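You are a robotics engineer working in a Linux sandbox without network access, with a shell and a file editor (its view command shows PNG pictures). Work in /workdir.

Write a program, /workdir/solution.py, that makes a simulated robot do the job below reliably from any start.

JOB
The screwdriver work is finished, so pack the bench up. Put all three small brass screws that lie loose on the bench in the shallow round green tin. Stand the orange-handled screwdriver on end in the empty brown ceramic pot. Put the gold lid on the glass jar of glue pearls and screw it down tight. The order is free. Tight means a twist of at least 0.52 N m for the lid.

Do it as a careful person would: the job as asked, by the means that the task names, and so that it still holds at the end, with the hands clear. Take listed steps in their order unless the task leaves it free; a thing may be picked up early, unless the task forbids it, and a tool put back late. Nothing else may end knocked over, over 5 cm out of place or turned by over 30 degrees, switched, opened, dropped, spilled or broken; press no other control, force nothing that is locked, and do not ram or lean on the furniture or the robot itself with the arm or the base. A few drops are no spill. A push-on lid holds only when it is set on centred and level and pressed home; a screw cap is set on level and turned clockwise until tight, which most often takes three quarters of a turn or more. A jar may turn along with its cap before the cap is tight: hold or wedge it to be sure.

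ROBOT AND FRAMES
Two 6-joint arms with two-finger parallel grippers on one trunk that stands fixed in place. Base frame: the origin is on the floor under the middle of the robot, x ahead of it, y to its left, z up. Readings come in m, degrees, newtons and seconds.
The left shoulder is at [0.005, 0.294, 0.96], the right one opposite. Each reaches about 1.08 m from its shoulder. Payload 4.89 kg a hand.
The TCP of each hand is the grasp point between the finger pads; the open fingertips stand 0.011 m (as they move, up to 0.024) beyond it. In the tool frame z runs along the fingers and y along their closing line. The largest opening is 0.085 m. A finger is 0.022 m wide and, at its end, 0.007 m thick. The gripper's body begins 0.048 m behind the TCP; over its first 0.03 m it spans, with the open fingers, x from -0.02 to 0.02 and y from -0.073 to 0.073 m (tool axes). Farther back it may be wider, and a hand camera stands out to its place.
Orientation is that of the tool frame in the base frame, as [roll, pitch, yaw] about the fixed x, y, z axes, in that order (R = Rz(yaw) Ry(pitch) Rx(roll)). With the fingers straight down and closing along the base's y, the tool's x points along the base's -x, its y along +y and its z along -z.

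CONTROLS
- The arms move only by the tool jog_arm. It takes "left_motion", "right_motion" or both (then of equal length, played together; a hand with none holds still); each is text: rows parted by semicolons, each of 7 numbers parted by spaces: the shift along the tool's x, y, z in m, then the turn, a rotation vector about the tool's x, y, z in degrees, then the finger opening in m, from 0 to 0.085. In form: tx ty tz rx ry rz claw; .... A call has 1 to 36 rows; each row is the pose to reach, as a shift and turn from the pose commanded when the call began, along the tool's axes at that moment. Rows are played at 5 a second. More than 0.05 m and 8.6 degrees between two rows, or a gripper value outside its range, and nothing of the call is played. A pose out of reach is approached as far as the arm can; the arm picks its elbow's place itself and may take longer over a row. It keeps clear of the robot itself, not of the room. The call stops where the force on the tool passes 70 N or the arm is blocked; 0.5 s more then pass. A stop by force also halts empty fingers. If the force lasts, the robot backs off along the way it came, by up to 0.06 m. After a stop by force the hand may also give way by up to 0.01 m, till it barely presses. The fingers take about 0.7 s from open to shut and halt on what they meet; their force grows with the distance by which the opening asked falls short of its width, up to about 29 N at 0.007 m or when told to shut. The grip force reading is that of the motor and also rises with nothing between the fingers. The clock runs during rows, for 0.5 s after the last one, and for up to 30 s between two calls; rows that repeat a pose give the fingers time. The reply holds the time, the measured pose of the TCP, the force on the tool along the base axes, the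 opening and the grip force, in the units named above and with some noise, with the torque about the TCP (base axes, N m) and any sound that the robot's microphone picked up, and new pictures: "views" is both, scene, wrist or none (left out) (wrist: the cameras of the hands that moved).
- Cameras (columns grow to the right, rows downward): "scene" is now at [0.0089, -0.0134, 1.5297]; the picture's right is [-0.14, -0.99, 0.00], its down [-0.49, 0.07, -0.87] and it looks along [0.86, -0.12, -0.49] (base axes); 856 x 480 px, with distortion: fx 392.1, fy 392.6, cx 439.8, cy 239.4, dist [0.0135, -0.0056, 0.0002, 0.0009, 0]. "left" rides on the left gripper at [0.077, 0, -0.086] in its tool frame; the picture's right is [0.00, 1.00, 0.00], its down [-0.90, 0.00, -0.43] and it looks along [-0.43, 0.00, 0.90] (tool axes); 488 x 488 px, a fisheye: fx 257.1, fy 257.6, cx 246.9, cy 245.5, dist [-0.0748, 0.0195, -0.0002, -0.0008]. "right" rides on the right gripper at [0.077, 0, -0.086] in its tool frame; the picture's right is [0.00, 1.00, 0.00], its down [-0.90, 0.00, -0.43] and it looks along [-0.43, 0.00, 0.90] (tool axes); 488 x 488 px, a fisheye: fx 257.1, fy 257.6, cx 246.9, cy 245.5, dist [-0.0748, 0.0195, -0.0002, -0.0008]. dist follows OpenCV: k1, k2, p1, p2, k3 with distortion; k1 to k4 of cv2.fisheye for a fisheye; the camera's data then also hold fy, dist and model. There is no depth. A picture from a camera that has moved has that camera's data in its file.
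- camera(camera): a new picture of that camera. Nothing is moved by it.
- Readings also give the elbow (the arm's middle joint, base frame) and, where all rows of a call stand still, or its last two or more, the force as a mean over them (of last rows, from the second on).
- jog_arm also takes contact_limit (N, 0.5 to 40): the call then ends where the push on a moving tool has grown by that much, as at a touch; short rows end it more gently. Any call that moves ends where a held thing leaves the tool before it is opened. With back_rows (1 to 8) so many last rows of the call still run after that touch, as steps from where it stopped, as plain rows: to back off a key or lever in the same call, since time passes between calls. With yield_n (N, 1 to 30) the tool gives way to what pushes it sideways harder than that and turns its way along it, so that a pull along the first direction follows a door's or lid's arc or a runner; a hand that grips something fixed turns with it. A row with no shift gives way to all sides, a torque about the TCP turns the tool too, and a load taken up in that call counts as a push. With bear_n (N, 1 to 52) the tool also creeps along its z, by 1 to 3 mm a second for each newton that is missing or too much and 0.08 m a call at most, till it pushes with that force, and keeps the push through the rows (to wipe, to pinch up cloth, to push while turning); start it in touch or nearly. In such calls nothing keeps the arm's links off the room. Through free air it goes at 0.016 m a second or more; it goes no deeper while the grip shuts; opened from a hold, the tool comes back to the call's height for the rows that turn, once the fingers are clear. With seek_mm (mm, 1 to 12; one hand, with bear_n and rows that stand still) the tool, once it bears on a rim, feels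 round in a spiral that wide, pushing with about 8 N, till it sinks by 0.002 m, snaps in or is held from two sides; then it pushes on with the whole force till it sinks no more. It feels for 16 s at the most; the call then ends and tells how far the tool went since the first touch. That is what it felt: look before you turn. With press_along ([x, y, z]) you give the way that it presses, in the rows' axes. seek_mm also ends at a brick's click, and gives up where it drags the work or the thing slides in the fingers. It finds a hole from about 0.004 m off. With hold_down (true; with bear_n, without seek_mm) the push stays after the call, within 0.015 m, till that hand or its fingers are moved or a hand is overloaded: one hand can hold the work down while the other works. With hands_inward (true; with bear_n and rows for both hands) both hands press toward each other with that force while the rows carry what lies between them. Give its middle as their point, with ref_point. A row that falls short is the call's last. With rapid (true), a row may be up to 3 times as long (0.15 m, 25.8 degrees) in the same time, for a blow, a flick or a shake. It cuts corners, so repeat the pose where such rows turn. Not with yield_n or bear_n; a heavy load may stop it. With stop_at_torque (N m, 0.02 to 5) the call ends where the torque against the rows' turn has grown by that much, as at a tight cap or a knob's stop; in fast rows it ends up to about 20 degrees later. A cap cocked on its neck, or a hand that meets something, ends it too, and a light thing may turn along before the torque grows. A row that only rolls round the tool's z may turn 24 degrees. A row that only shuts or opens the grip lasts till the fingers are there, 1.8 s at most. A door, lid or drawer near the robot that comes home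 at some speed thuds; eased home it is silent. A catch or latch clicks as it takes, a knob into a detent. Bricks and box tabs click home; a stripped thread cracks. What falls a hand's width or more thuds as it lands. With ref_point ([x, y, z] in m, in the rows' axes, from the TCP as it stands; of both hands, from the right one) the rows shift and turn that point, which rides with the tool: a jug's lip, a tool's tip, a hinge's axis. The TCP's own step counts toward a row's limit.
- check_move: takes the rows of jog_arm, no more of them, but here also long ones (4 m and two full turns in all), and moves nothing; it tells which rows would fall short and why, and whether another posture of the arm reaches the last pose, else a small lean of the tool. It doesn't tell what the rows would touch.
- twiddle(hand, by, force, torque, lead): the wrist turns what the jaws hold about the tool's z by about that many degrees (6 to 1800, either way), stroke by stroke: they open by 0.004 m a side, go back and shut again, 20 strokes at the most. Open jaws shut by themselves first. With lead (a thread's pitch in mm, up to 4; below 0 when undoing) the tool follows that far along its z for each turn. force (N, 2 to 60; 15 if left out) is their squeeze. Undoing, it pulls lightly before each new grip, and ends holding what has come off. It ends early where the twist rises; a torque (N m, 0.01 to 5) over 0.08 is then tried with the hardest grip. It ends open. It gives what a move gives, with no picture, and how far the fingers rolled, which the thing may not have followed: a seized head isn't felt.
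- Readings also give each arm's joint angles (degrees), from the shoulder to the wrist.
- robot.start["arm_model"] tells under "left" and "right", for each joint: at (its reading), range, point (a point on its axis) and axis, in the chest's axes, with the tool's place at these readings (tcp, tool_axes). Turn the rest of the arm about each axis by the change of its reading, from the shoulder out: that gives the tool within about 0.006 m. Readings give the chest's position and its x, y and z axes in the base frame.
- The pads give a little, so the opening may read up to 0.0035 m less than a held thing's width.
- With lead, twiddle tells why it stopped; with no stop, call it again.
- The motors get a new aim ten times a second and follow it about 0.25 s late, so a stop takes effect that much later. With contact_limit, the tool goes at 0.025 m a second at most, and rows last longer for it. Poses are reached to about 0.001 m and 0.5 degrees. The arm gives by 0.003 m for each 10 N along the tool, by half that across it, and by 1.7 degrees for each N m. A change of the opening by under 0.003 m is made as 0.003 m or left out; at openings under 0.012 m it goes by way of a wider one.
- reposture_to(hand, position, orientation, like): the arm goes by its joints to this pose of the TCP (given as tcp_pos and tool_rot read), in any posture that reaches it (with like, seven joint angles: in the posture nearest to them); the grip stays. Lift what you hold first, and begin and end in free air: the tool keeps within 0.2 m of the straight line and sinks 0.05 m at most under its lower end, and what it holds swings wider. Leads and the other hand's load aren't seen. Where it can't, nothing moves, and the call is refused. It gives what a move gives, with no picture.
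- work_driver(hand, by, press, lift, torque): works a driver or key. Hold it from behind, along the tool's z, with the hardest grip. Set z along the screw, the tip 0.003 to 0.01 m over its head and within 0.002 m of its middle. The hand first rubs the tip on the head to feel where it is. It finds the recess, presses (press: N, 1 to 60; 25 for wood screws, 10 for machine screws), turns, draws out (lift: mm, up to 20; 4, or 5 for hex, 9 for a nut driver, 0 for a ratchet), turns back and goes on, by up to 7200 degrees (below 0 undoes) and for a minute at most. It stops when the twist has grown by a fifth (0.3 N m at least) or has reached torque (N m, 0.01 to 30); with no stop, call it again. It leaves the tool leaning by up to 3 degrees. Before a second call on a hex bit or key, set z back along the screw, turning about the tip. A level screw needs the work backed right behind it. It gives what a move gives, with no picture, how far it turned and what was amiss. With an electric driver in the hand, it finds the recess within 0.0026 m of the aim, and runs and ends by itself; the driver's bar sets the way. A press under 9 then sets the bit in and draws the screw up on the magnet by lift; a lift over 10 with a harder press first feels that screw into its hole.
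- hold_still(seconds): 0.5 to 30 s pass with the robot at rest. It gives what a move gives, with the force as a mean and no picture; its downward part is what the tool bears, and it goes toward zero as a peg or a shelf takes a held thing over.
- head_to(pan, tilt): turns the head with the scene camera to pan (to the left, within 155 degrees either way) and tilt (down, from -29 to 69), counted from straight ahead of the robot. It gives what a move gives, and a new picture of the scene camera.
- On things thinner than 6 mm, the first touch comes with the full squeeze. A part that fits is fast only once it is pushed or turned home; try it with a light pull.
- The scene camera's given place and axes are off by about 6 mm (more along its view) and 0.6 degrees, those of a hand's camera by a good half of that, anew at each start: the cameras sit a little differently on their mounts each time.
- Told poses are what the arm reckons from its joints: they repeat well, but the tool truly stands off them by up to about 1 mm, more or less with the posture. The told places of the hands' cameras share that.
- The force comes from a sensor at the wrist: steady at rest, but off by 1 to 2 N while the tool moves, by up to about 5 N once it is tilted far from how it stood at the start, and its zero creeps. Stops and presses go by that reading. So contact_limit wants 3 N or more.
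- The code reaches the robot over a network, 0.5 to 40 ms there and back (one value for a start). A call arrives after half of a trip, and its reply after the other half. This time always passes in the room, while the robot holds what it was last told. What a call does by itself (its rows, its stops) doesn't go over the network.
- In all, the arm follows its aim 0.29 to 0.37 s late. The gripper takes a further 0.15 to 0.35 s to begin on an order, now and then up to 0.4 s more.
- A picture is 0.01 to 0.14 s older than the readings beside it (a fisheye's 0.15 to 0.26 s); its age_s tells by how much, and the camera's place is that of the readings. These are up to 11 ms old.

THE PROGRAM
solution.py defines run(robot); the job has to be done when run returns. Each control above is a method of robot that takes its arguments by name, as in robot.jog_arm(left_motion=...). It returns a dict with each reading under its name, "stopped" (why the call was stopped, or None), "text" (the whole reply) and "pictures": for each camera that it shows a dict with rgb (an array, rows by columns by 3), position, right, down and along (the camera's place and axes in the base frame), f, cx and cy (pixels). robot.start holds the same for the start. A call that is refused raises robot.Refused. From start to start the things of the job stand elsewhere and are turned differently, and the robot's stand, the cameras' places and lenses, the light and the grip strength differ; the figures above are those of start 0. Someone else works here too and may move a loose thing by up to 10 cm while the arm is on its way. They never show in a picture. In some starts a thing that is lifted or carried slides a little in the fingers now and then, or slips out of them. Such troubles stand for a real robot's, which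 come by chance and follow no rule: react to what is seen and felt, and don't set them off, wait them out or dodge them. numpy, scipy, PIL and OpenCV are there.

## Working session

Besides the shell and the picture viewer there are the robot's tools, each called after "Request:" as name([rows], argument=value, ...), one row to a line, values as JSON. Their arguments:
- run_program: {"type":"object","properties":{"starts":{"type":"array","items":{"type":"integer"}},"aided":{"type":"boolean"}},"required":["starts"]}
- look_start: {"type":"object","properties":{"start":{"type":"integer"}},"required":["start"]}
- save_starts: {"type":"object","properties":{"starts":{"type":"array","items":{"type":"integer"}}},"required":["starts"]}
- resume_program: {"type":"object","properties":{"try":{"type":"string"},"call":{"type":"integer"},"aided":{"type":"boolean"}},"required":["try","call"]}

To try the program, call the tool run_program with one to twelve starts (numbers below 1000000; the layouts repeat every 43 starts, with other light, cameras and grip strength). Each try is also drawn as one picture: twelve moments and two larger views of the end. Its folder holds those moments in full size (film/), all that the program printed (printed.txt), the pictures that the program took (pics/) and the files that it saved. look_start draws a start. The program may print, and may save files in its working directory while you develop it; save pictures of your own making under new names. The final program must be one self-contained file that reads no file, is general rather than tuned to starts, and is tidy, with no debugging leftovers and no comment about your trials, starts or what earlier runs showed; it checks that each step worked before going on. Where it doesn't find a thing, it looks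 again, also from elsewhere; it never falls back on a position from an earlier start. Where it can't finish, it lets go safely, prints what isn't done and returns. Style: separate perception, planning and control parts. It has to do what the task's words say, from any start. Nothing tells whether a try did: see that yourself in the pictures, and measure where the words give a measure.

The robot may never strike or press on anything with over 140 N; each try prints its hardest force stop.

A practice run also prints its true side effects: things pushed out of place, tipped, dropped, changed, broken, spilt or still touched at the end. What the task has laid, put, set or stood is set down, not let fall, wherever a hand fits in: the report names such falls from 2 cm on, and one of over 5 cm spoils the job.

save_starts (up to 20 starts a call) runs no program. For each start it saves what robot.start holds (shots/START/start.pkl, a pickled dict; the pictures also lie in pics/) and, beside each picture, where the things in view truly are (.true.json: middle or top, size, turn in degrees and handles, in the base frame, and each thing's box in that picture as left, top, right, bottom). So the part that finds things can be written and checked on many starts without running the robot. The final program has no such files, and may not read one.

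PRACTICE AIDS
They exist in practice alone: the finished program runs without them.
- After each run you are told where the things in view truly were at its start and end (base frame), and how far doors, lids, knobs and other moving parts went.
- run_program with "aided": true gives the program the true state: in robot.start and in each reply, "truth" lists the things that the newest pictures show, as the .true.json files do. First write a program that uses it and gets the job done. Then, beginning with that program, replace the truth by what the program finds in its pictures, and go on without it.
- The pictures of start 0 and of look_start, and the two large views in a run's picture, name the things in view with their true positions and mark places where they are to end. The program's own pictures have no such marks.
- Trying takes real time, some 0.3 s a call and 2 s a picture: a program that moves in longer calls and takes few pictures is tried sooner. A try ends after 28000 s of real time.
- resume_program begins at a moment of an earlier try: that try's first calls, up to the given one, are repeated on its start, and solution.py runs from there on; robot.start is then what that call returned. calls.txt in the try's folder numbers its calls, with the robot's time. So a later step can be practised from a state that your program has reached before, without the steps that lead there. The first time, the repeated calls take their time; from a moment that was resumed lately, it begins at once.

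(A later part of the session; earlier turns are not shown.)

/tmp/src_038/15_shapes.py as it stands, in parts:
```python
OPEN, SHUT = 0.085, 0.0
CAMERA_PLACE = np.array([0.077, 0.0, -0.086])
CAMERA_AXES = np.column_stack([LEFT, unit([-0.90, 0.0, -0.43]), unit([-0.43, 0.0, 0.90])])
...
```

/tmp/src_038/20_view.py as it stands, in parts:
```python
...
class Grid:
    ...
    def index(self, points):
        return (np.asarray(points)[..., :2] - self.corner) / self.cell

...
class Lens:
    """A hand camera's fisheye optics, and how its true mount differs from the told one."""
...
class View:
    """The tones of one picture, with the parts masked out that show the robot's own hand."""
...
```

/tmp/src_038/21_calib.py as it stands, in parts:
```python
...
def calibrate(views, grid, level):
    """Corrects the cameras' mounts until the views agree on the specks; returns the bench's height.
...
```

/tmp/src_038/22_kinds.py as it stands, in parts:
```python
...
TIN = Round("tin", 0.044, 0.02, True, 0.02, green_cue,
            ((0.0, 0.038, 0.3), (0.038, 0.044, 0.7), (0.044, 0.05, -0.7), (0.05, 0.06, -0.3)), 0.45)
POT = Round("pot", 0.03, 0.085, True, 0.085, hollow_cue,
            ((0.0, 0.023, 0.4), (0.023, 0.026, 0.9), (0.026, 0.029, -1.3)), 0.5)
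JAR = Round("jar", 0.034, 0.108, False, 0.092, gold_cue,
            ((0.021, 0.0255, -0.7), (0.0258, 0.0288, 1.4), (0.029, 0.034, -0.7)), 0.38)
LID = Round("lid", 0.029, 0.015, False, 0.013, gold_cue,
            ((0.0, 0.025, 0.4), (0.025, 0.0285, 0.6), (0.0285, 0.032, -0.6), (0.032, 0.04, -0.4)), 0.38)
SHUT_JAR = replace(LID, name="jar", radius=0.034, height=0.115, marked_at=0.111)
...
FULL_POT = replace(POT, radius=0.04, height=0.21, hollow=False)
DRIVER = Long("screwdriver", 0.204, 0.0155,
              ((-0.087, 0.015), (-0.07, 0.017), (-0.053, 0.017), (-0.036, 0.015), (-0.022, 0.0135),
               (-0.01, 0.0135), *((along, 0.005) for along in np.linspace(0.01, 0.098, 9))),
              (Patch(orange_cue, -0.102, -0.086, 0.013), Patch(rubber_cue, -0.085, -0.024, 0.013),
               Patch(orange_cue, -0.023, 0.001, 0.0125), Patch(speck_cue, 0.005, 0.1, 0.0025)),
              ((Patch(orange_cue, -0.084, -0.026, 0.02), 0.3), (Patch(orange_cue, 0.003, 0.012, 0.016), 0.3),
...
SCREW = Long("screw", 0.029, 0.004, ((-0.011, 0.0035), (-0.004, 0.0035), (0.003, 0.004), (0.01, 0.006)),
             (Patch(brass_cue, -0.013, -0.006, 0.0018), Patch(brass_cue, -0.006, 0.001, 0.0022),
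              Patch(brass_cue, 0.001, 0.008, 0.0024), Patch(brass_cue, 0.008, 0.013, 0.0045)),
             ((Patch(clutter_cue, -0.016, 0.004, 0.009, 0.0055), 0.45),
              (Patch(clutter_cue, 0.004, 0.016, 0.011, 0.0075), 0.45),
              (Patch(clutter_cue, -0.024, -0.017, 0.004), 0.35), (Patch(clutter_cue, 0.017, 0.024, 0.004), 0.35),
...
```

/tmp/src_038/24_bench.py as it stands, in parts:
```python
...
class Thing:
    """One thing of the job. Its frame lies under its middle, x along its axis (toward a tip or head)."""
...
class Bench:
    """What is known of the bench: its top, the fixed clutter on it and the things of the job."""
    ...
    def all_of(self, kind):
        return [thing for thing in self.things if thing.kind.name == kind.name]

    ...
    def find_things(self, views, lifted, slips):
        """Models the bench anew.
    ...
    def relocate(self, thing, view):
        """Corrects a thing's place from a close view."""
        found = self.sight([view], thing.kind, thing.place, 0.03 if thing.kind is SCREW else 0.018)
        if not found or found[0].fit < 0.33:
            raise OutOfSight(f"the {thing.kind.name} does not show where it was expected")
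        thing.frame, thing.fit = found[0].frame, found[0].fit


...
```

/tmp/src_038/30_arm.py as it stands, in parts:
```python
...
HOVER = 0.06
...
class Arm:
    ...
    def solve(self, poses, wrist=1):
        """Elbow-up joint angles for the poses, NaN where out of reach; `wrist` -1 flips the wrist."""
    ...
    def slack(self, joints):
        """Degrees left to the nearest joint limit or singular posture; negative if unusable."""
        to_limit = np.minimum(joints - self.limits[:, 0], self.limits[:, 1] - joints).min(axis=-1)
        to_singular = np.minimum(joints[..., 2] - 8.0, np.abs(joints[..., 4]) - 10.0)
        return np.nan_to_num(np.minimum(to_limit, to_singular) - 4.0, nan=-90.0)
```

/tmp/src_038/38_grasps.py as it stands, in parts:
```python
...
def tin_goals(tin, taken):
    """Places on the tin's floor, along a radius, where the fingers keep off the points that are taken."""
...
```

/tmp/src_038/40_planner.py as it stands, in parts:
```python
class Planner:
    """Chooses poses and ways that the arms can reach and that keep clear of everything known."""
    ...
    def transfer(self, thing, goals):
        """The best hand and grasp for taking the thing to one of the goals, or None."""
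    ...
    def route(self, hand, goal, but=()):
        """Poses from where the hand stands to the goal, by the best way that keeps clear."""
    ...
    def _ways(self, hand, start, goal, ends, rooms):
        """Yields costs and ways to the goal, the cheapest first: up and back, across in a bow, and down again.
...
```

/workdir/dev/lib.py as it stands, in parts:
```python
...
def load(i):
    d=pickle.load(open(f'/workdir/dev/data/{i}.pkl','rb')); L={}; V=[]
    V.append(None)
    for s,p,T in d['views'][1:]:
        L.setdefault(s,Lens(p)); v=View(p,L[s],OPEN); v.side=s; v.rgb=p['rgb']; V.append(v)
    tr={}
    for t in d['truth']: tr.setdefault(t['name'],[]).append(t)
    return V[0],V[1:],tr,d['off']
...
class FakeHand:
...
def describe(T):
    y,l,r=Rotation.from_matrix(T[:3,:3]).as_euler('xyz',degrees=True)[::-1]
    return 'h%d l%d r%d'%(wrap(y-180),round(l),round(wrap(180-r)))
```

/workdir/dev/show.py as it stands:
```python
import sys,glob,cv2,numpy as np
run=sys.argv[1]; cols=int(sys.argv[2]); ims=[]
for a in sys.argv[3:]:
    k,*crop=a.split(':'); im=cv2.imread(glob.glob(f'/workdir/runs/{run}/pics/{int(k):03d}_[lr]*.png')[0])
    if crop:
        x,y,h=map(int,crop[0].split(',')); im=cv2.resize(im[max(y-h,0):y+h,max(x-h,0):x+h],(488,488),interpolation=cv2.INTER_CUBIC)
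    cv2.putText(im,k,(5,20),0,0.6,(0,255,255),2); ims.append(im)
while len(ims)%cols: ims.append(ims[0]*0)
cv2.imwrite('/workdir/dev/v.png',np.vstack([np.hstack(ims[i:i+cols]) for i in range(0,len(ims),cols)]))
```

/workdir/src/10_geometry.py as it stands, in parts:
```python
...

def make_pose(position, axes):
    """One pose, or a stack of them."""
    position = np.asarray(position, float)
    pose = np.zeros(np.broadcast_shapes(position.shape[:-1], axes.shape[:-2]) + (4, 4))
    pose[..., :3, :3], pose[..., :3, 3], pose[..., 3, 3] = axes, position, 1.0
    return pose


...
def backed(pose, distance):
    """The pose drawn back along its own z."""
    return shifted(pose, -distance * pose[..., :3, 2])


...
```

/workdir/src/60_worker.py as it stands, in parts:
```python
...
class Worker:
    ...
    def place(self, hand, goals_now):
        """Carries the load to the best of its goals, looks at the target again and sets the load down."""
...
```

View /workdir/dev/v.png

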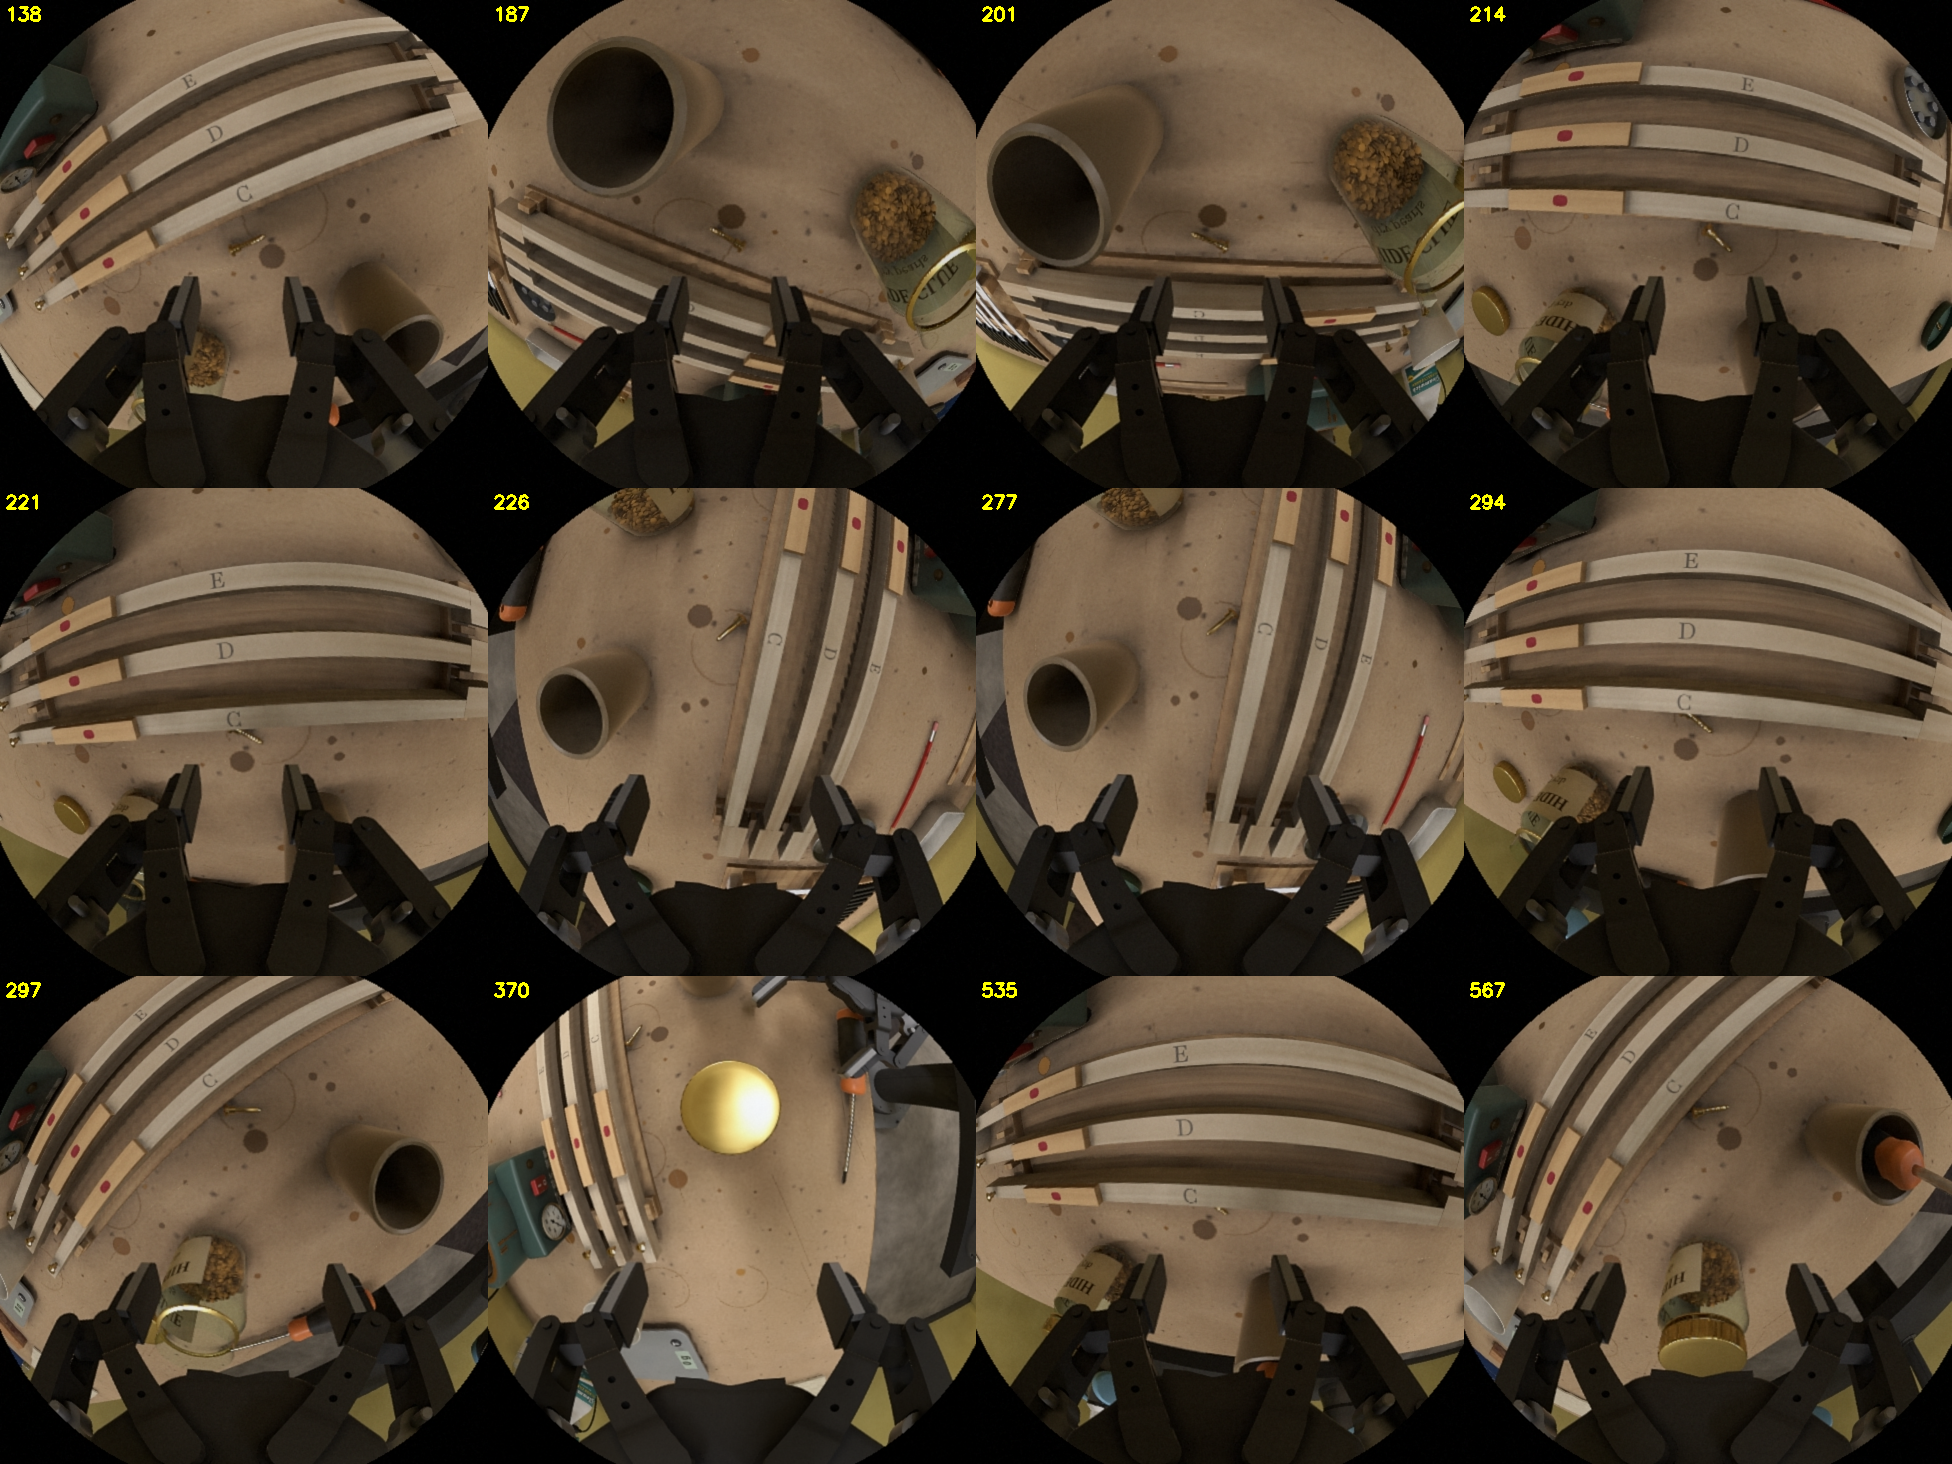

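```bash
cat /tmp/s38.txt /tmp/s37.txt | tr '|' '\n' | grep -v "0\.27)\|0\.33)" | paste - - - - -
```

```text
152 155	039_r c29(+2) (0.70 -0.42 0.20) 	 042_r c31(+1) (0.82 -0.25 0.17) 	 054_r c40(+8) (0.67 -0.44 0.15) 	 061_r c46(+5) (0.70 -0.42 0.20)
064_r c48(+1) (0.79 -0.00 0.18) 	 075_r c57(+8) (0.70 -0.41 0.16) 	 082_r c63(+5) (0.69 -0.42 0.20) 	 086_r c66(+2) (1.01 -0.12 0.19)	094_r c72(+5) (1.02 -0.14 0.19) 
 143_r c114(+2) (0.69 -0.42 0.20) 	 145_r c116(+1) (0.98 -0.14 0.20) 	 148_r c118(+1) (0.88 -0.15 0.11)	150_r c120(+1) (0.98 -0.14 0.20) 	 193_r c158(+2) (0.69 -0.42 0.20) 
 195_r c160(+1) (1.02 -0.14 0.19) 	 202_r c166(+5) (0.88 -0.16 0.11)	204_r c168(+1) (1.01 -0.14 0.20) 	 206_r c170(+1) (1.00 -0.08 0.20) 	 208_r c172(+1) (1.00 -0.20 0.20) 
 240_r c201(+2) (0.69 -0.42 0.20)	271_l c230(+2) (0.82 0.10 0.26) 	 274_l c233(+2) (0.81 0.18 0.23) 	 285_l c244(+10) (0.76 0.32 0.17) 	 292_l c250(+5) (0.80 0.11 0.23)
334_l c291(+40) (0.78 0.10 0.26) 	 374_l c329(+32) (0.72 0.12 0.23) 	 386_r c340(+10) (0.82 -0.05 0.23)	388_r c342(+1) (0.72 -0.16 0.19) 	 395_r c349(+6) (0.77 -0.14 0.17) 
 399_r c352(+2) (0.76 -0.16 0.07) 	 402_r c355(+2) (0.73 -0.21 0.09)	404_r c357(+1) (0.69 -0.42 0.20) 	 407_r c360(+2) (0.97 -0.06 0.20) 	 409_r c362(+1) (0.99 -0.09 0.19) 
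 415_r c368(+5) (0.99 -0.09 0.19)	422_r c374(+5) (0.99 -0.07 0.19) 	 428_r c380(+5) (0.99 -0.09 0.19) 	 463_r c413(+2) (0.69 -0.42 0.20) 	 465_r c415(+1) (0.97 -0.06 0.20)
467_r c417(+1) (1.00 -0.09 0.19) 	 473_r c423(+5) (0.99 -0.09 0.19) 	 479_r c429(+5) (0.99 -0.09 0.19) 	 486_r c435(+5) (0.99 -0.09 0.19)	488_r c437(+1) (1.00 -0.10 0.19) 
 490_r c439(+1) (0.99 -0.09 0.19) 	 493_r c442(+2) (0.88 -0.12 0.11) 	 524_r c471(+2) (0.69 -0.42 0.20)	526_r c473(+1) (0.97 -0.06 0.20) 	 528_r c475(+1) (1.00 -0.09 0.19) 
 534_r c481(+5) (0.99 -0.09 0.18) 	 540_r c487(+5) (1.00 -0.12 0.18)	542_r c489(+1) (0.99 -0.07 0.19) 	 544_r c491(+1) (1.00 -0.09 0.19) 	 551_r c497(+5) (1.00 -0.09 0.19) 
 585_r c530(+2) (0.69 -0.42 0.20)	109 112	039_r c29(+2) (0.84 -0.32 0.20) 	 042_r c31(+1) (0.75 0.03 0.17) 	 045_r c33(+1) (0.78 0.12 0.20) 
 058_r c43(+9) (0.73 0.04 0.16)	110_r c86(+2) (0.84 -0.32 0.20) 	 112_r c88(+1) (0.77 -0.08 0.17) 	 122_r c97(+8) (0.86 -0.34 0.15) 	 129_r c103(+5) (0.84 -0.32 0.20)
131_r c105(+1) (0.67 -0.20 0.17) 	 141_r c114(+8) (0.86 -0.35 0.15) 	 148_r c120(+5) (0.84 -0.32 0.20) 	 151_r c122(+1) (0.74 0.04 0.16)	153_r c124(+1) (0.78 0.11 0.20) 
 198_r c164(+2) (0.84 -0.32 0.20) 	 200_r c166(+1) (0.75 0.03 0.16) 	 202_r c168(+1) (0.79 0.11 0.20)	248_r c210(+2) (0.84 -0.32 0.20) 	 250_r c212(+1) (0.74 0.04 0.16) 
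 261_r c222(+9) (0.81 -0.35 0.14) 	 267_r c228(+5) (0.84 -0.32 0.20)	270_l c231(+2) (0.77 0.39 0.26) 	 274_l c234(+2) (0.76 0.46 0.23) 	 284_l c244(+9) (0.72 0.36 0.17) 
 290_l c250(+5) (0.77 0.22 0.23)	 391_l c346(+4) (0.79 0.22 0.26) 	 427_l c380(+2) (0.79 0.22 0.26)	432_l c385(+4) (0.79 0.21 0.26) 	 437_l c390(+4) (0.79 0.21 0.26) 
 471_l c423(+32) (0.78 0.29 0.23) 	 482_l c433(+9) (0.78 0.06 0.23)	484_l c435(+1) (0.68 0.15 0.19) 	 486_l c437(+1) (0.69 0.17 0.19) 	 493_l c444(+6) (0.74 0.15 0.17) 
 496_l c447(+2) (0.72 0.17 0.07)	499_l c450(+2) (0.70 0.21 0.09)			
```

```bash
cd /workdir && python3 dev/show.py 038_start38 4 86 94 145 148 195 202 204 407 409 428 493 551; cp dev/v.png dev/v1.png; python3 dev/show.py 038_start37 4 42 45 58 151 153 250 391 427; cp dev/v.png dev/v2.png
```

```text
(no output)
```

View /workdir/dev/v1.png

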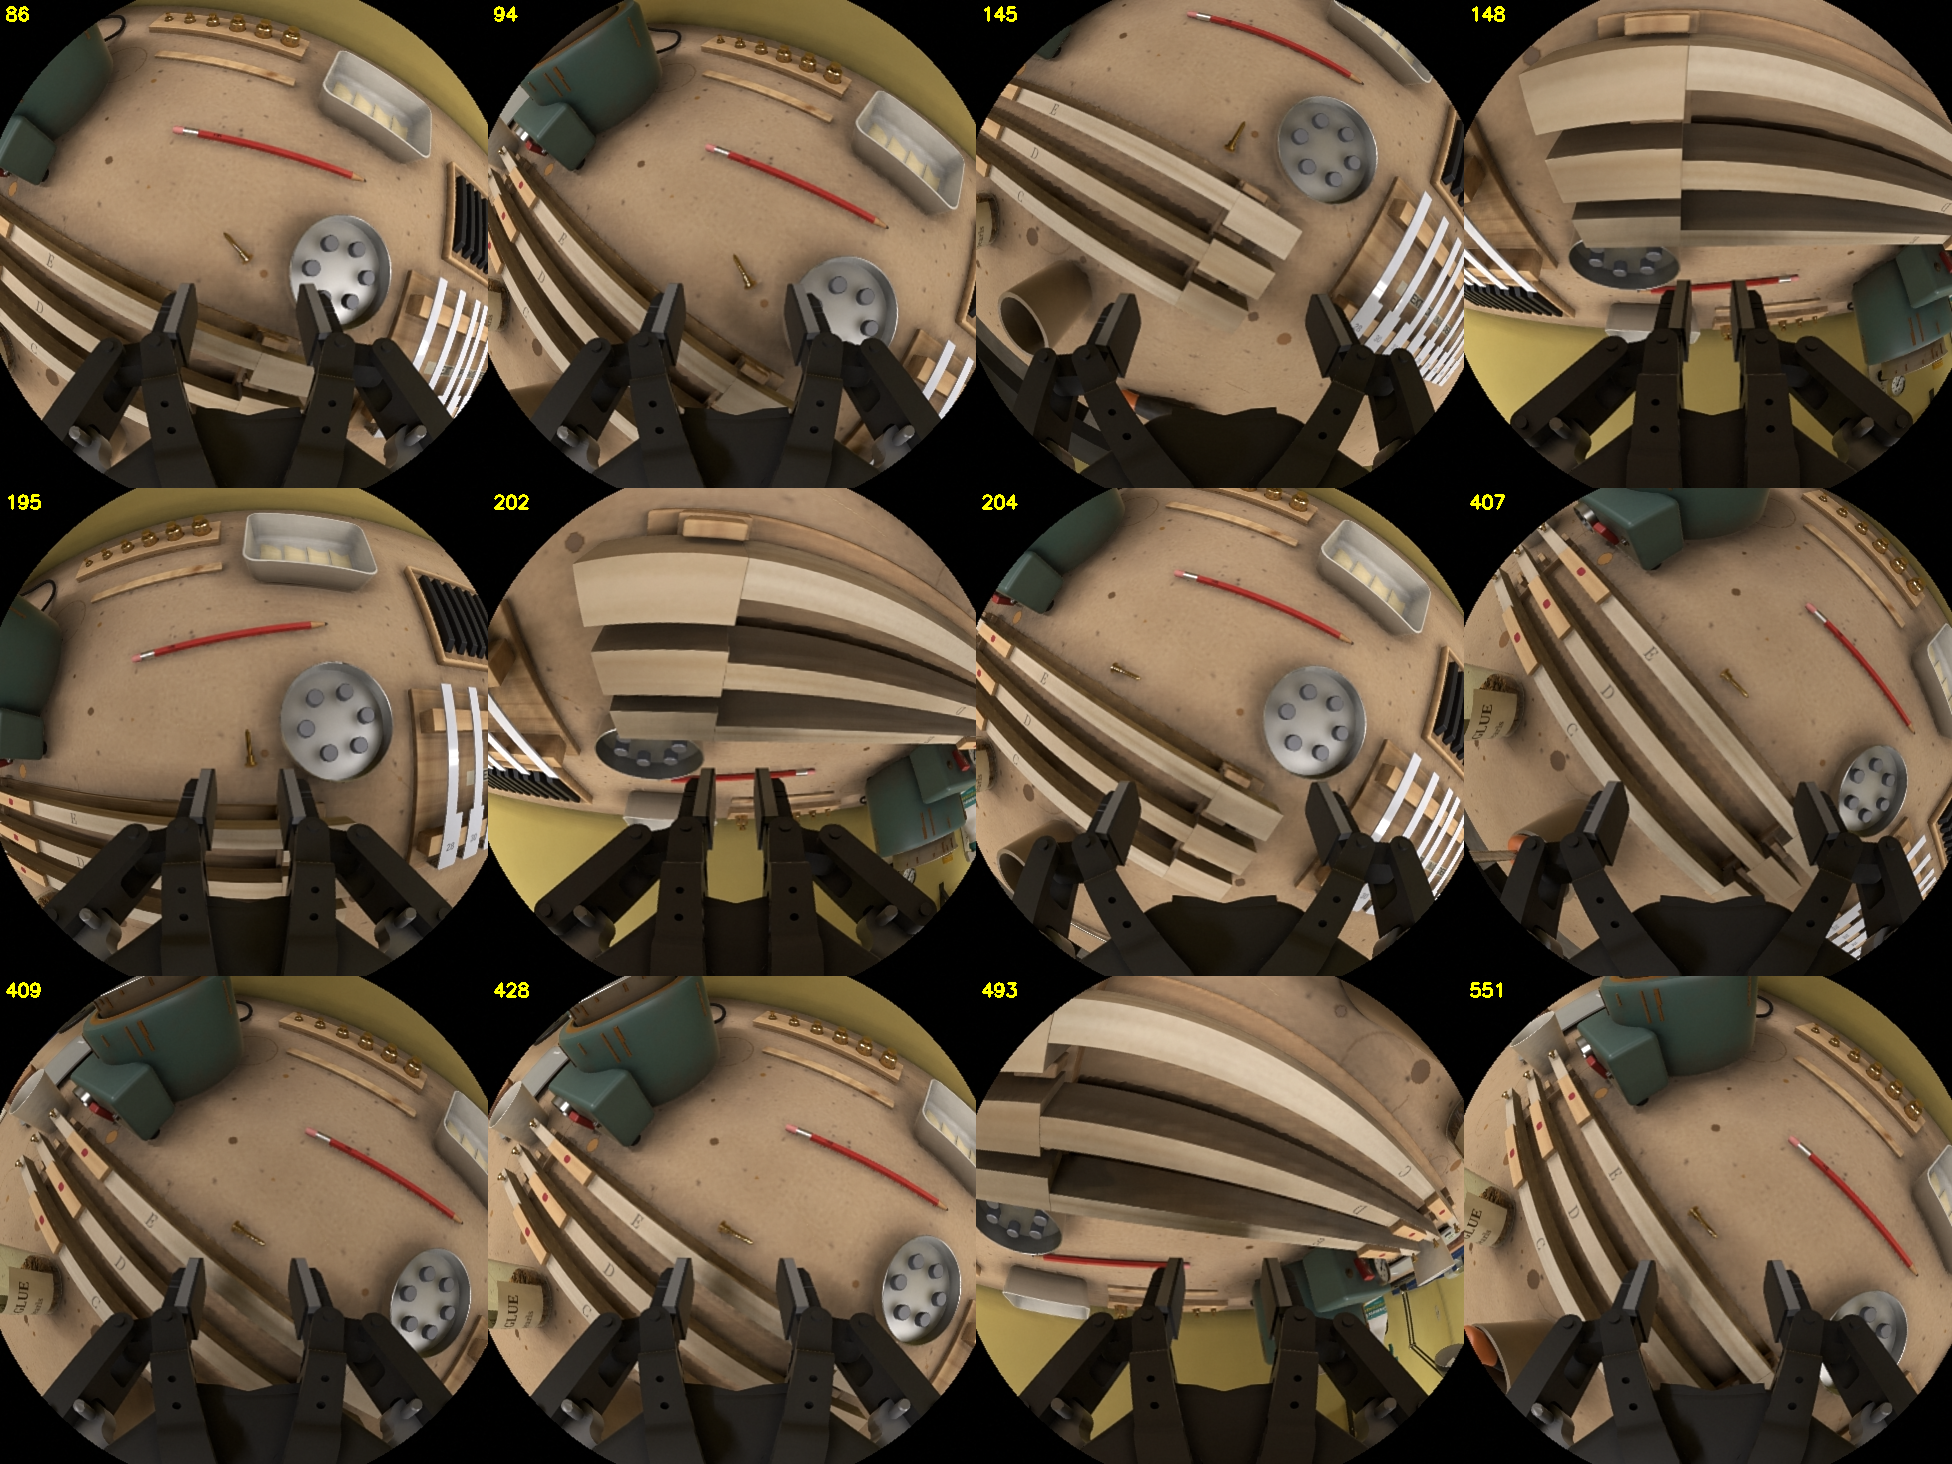

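View /workdir/dev/v2.png

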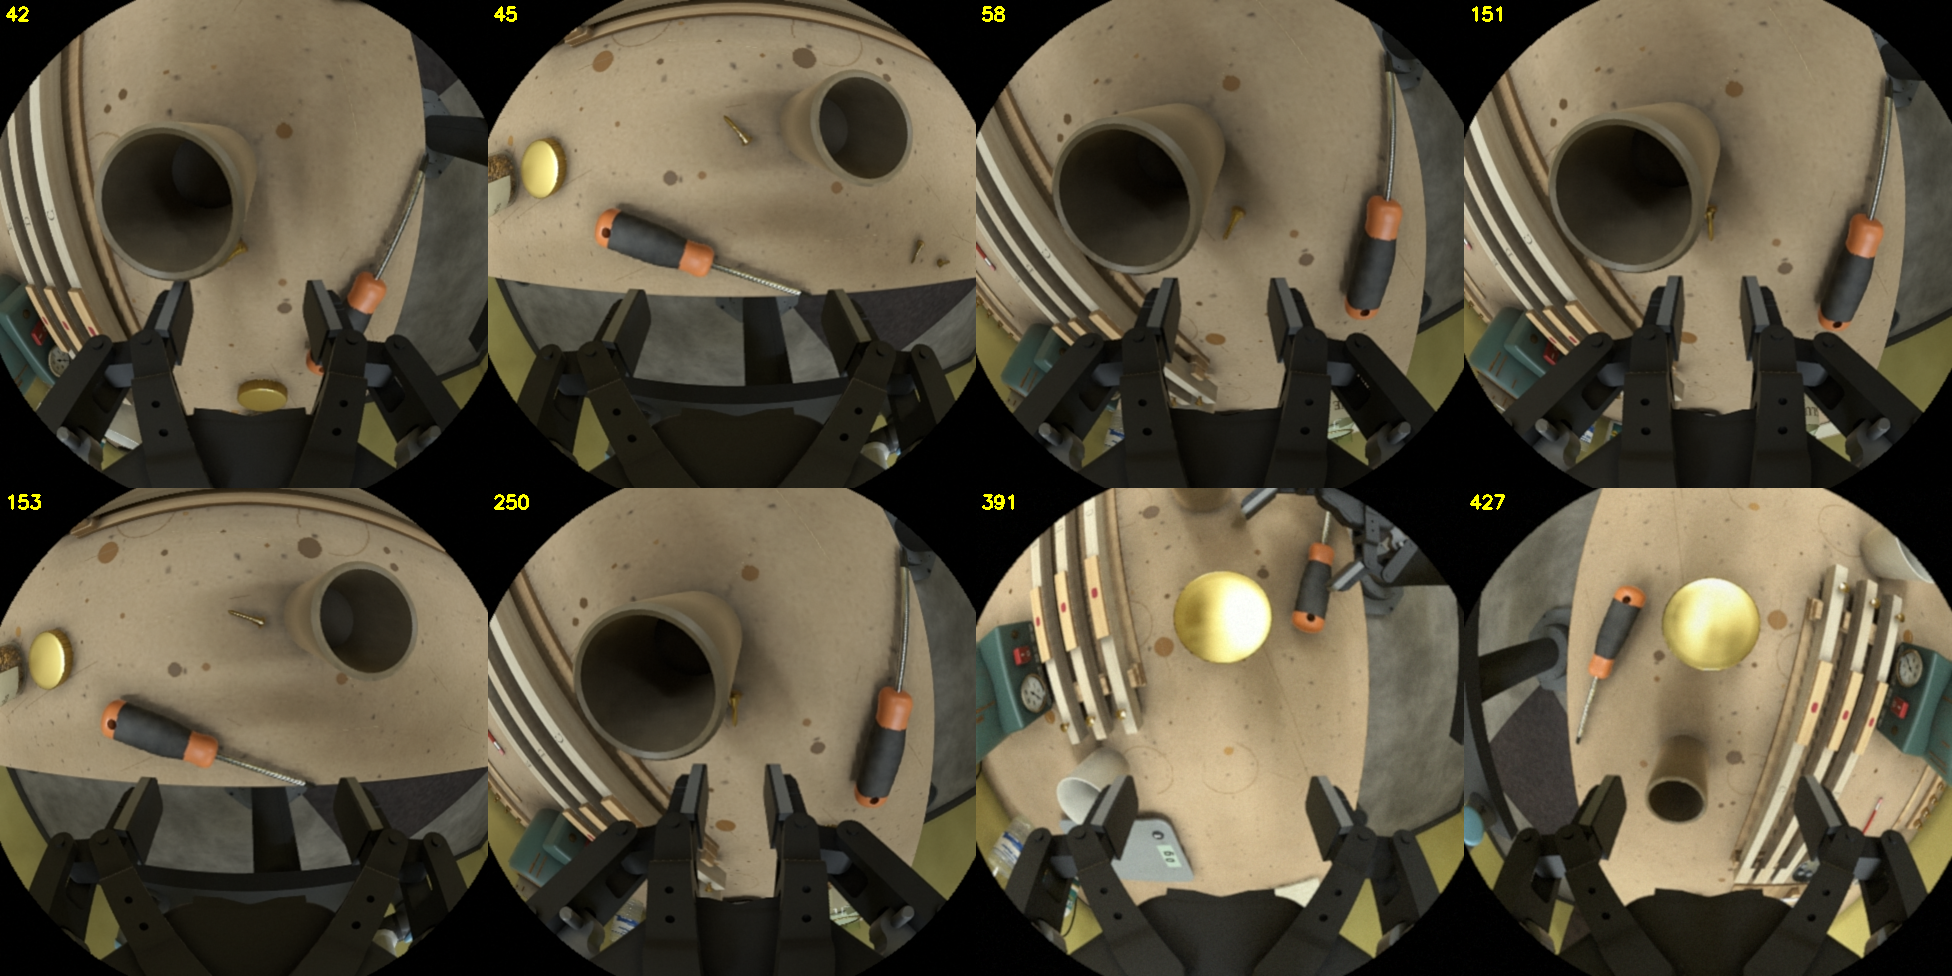

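```bash
cd /workdir && cat > /tmp/r0.py <<'E'
exec(open('/workdir/dev/lib.py').read())
import json,os
def pic(run,k):
    f=glob.glob(f'/workdir/runs/{run}/pics/{k:03d}_[lr]*.json')[0]; p=json.load(open(f)); p['rgb']=cv2.imread(f[:-4]+'png')[...,::-1].copy(); return p,f.split('_')[-1][:-5]
def numbers(run): return sorted({int(os.path.basename(f)[:3]) for f in glob.glob(f'/workdir/runs/{run}/pics/*.json')})[1:]
def toolpose(p):
    C=make_pose(p['position'],np.column_stack([p['right'],p['down'],p['along']])); T=C@np.linalg.inv(make_pose(CAMERA_PLACE,CAMERA_AXES))
    T[:3,:3]=Rotation.from_matrix(T[:3,:3]).as_matrix(); return T
def views(run,first,L,n=12,opening=OPEN):
    N=numbers(run); out=[]
    for k in N[N.index(first):][:n]:
        p,s=pic(run,k); v=View(p,L.setdefault(s,Lens(p)),opening); v.rgb=p['rgb']; out.append(v)
    return out
def scene(run,first,lifted=()):
    f=f'/tmp/scene_{run}_{first}.pkl'; B=Bench(); L={}; KS=dict(TIN=TIN,POT=POT,JAR=JAR,LID=LID,SHUT_JAR=SHUT_JAR,FULL_POT=FULL_POT,DRIVER=DRIVER,SCREW=SCREW)
    V=views(run,numbers(run)[0],L)
    if os.path.exists(f):
        m,B.level,B.edge,B.relief,th=pickle.load(open(f,'rb'))
        for s in L: L[s].mount=m[s]
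        B.things=[Thing(KS[k],F,fit) for k,F,fit in th]
    else:
        B.calibrate(V); B.find_things(views(run,first,L),defaultdict(list,{k:[0] for k in lifted}),[])
        pickle.dump(({s:L[s].mount for s in L},B.level,B.edge,B.relief,[([k for k in KS if KS[k] is t.kind][0],t.frame,t.fit) for t in B.things]),open(f,'wb'))
    H=[FakeHand('left'),FakeHand('right')]
    return B,H,Planner(B,H),L
def put(hand,run,k): hand.joints=hand.arm.solve(toolpose(pic(run,k)[0]))
def tell(B): print(round(B.edge,3),[(t.kind.name,*t.place[:2].round(3).tolist(),round(t.heading),round(t.fit,2)) for t in B.things])
E
grep -o "[0-9]*_l c[0-9]*([+0-9]*) (0.[67][0-9] 0.[34][0-9] 0.\(27\|33\))" /tmp/s38.txt /tmp/s37.txt | tr '\n' ' '; cat > /tmp/r1.py <<'E'
exec(open('/tmp/r0.py').read())
for a in sys.argv[1:]:
    run,first,*lifted=a.split(':'); B,H,P,L=scene('038_start'+run,int(first),lifted); print(a,end=' '); tell(B)
E
(OMP_NUM_THREADS=1 python3 /tmp/r1.py 34:4 34:238 34:474:lid:screwdriver > /tmp/a.txt & OMP_NUM_THREADS=1 python3 /tmp/r1.py 37:4 38:4 > /tmp/b.txt; wait); cat /tmp/a.txt /tmp/b.txt
```

```text
/tmp/s38.txt:004_l c3(+2) (0.70 0.39 0.27) /tmp/s38.txt:113_l c88(+15) (0.72 0.44 0.27) /tmp/s38.txt:119_l c94(+1) (0.62 0.30 0.27) /tmp/s38.txt:164_l c132(+11) (0.73 0.34 0.27) /tmp/s38.txt:212_l c175(+2) (0.67 0.41 0.27) /tmp/s38.txt:243_l c204(+2) (0.70 0.39 0.27) /tmp/s38.txt:435_l c387(+6) (0.72 0.44 0.33) /tmp/s38.txt:441_l c393(+1) (0.62 0.30 0.33) /tmp/s38.txt:496_l c445(+2) (0.73 0.34 0.33) /tmp/s38.txt:498_l c447(+1) (0.79 0.31 0.33) /tmp/s38.txt:558_l c504(+6) (0.67 0.41 0.33) /tmp/s38.txt:560_l c506(+1) (0.79 0.37 0.33) /tmp/s37.txt:004_l c3(+2) (0.70 0.39 0.27) /tmp/s37.txt:079_l c60(+16) (0.72 0.44 0.27) /tmp/s37.txt:086_l c66(+1) (0.62 0.30 0.27) /tmp/s37.txt:169_l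 c138(+13) (0.73 0.34 0.27) /tmp/s37.txt:220_l c184(+15) (0.67 0.41 0.27) /tmp/s37.txt:358_l c315(+7) (0.70 0.39 0.27) /tmp/s37.txt:399_l c354(+7) (0.72 0.44 0.27) /tmp/s37.txt:405_l c360(+1) (0.62 0.30 0.27) 34:4 0.582 [('tin', 0.717, -0.427, 0, 0.81), ('pot', 0.734, -0.098, 0, 0.99), ('jar', 0.737, 0.065, 0, 0.84), ('lid', 0.719, 0.2, 0, 0.75), ('screwdriver', 0.609, 0.062, 78, 0.48), ('screw', 0.715, -0.208, -102, 0.83), ('screw', 0.777, -0.199, 72, 0.8), ('screw', 0.814, -0.021, 92, 0.69), ('screw', 0.866, -0.644, -82, 0.26)]
34:238 0.58 [('tin', 0.716, -0.426, 0, 0.79), ('pot', 0.734, -0.098, 0, 0.98), ('jar', 0.737, 0.065, 0, 0.89), ('lid', 0.718, 0.2, 0, 0.75), ('screwdriver', 0.609, 0.064, 79, 0.49), ('screw', 0.824, -0.043, 46, 0.53)]
34:474:lid:screwdriver 0.58 [('tin', 0.716, -0.427, 0, 0.73), ('pot', 0.732, -0.102, 0, 0.61), ('jar', 0.735, 0.067, 0, 0.75), ('screw', 0.824, -0.043, 49, 0.46), ('screw', 0.753, 0.258, 18, 0.21)]
37:4 0.63 [('tin', 0.838, -0.323, 0, 0.82), ('pot', 0.787, 0.054, 0, 0.99), ('jar', 0.77, 0.385, 0, 0.66), ('lid', 0.768, 0.302, 0, 0.65), ('screwdriver', 0.673, 0.138, -113, 0.45), ('screw', 0.78, 0.116, -139, 0.8), ('screw', 0.68, -0.076, -1, 0.72), ('screw', 0.666, -0.135, 86, 0.7), ('screw', 1.137, -0.509, 100, 0.33), ('screw', 1.13, -0.463, 76, 0.24)]
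38:4 0.632 [('tin', 0.698, -0.423, 0, 0.83), ('pot', 0.823, -0.054, 0, 0.98), ('jar', 0.823, 0.105, 0, 0.8), ('lid', 0.771, 0.248, 0, 0.74), ('screwdriver', 0.718, -0.148, 103, 0.51), ('screw', 0.836, -0.181, 92, 0.89), ('screw', 0.756, 0.025, 147, 0.88), ('screw', 1.039, -0.117, -113, 0.69)]
```

```bash
cd /workdir && cat > /tmp/r2.py <<'E'
exec(open('/tmp/r0.py').read())
def why(P,hand,goal,but=()):
    try: way=P.route(hand,goal,but); print('   route ok',len(way)); return way
    except Trouble as e: print('   ',e)
    start,opening=hand.pose,max(hand.opening,hand.width); ends=np.array([hand.joints,hand.arm.solve(goal)])
    print('   ends',ends.round(),'slack',hand.arm.slack(ends).round(1),'room',P.room(hand,ends,opening,hand.load,but).round(4))
    def rooms(poses):
        joints, room = hand.arm.solve(poses, hand.wrist), np.full(poses.shape[:-2], -1.0)
        usable = hand.arm.slack(joints) > min(0.0, *hand.arm.slack(ends)) - 1.0
        if usable.any(): room[usable] = P.room(hand, joints[usable], opening, hand.load, but)
        return room, np.full(room.shape,0.02)
    out=[]
    for cost,poses in P._ways(hand,start,goal,ends,rooms):
        r=rooms(poses)[0]; jump=np.abs(np.diff(np.vstack([ends[0], hand.arm.solve(poses)]), axis=0)).max()
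        out.append((round(float(r.min()),4),int(r.argmin()),len(r),round(float(jump)) if jump==jump else 999,round(cost,2)))
    print('   best',sorted(out,reverse=True)[:4],'first',out[:3])
if __name__=='__main__':
  for run,first,lifted,k,w in (('038_start37',4,(),45,OPEN),('038_start34',474,('lid','screwdriver'),503,OPEN),('038_start34',474,('lid','screwdriver'),567,OPEN)):
    B,H,P,L=scene(run,first,lifted); h=H[1]; put(h,run,k); s=B.all_of(SCREW)[0]; tin=B.all_of(TIN)[0]
    B.relocate(s,views(run,k,L,1)[0]); print(run,k,s.place.round(3),round(s.heading))
    hand,g=P.transfer(s,tin_goals(tin,np.zeros((0,3)))); print('  ',hand.side,describe(g.pose),g.opening,round(float(g.cost),1))
    hand.opening=float(g.opening); why(P,hand,backed(g.pose,HOVER))
    hand.width=hand.opening; why(P,hand,backed(g.pose,HOVER))
E
OMP_NUM_THREADS=1 python3 /tmp/r2.py
```

```text
038_start37 45 [0.782 0.115 0.935] -138
   right h85 l0 r-5 0.056 4.4
   route ok 20
   route ok 20
038_start34 503 [ 0.825 -0.042  0.935] 51
   right h-128 l8 r10 0.028 17.7
    there is no clear way for the right arm
   ends [[  22.   54.   24.   78.   90. -108.]
 [  22.   59.   18.   76.  103.  150.]] slack [11.7  6.3] room [0.022 0.015]
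   best [(0.0025, 44, 49, 7, np.float64(0.16)), (0.0025, 44, 49, 7, np.float64(0.15)), (0.0025, 44, 49, 7, np.float64(0.14)), (0.0025, 44, 49, 7, np.float64(0.13))] first [(-1.0, 1, 42, 999, np.float64(0.0)), (-1.0, 1, 42, 999, np.float64(0.0)), (-1.0, 1, 42, 999, np.float64(0.01))]
    there is no clear way for the right arm
   ends [[  22.   54.   24.   78.   90. -108.]
 [  22.   59.   18.   76.  103.  150.]] slack [11.7  6.3] room [0.0225 0.0194]
   best [(-0.016, 44, 49, 7, np.float64(0.16)), (-0.016, 44, 49, 7, np.float64(0.15)), (-0.016, 44, 49, 7, np.float64(0.14)), (-0.016, 44, 49, 7, np.float64(0.13))] first [(-1.0, 1, 42, 999, np.float64(0.0)), (-1.0, 1, 42, 999, np.float64(0.0)), (-1.0, 1, 42, 999, np.float64(0.01))]
038_start34 567 [ 0.824 -0.043  0.935] 44
   right h-178 l8 r-10 0.056 10.9
    there is no clear way for the right arm
   ends [[  22.   54.   24.   78.   90. -108.]
 [  13.   59.   17.   71.   79. -169.]] slack [12.4  2.2] room [0.0217 0.0165]
   best [(-0.0028, 18, 23, 13, np.float64(0.16)), (-0.0028, 15, 20, 14, np.float64(0.15)), (-0.0028, 15, 20, 9, np.float64(0.14)), (-0.0028, 15, 20, 8, np.float64(0.13))] first [(-1.0, 1, 13, 999, np.float64(0.0)), (-1.0, 1, 13, 999, np.float64(0.0)), (-1.0, 1, 13, 999, np.float64(0.01))]
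    there is no clear way for the right arm
   ends [[  22.   54.   24.   78.   90. -108.]
 [  13.   59.   17.   71.   79. -169.]] slack [12.4  2.2] room [0.0253 0.0165]
   best [(-0.0023, 4, 10, 8, np.float64(0.08)), (-0.0171, 18, 23, 13, np.float64(0.16)), (-0.0171, 15, 20, 14, np.float64(0.15)), (-0.0171, 15, 20, 9, np.float64(0.14))] first [(-1.0, 1, 13, 999, np.float64(0.0)), (-1.0, 1, 13, 999, np.float64(0.0)), (-1.0, 1, 13, 999, np.float64(0.01))]
```

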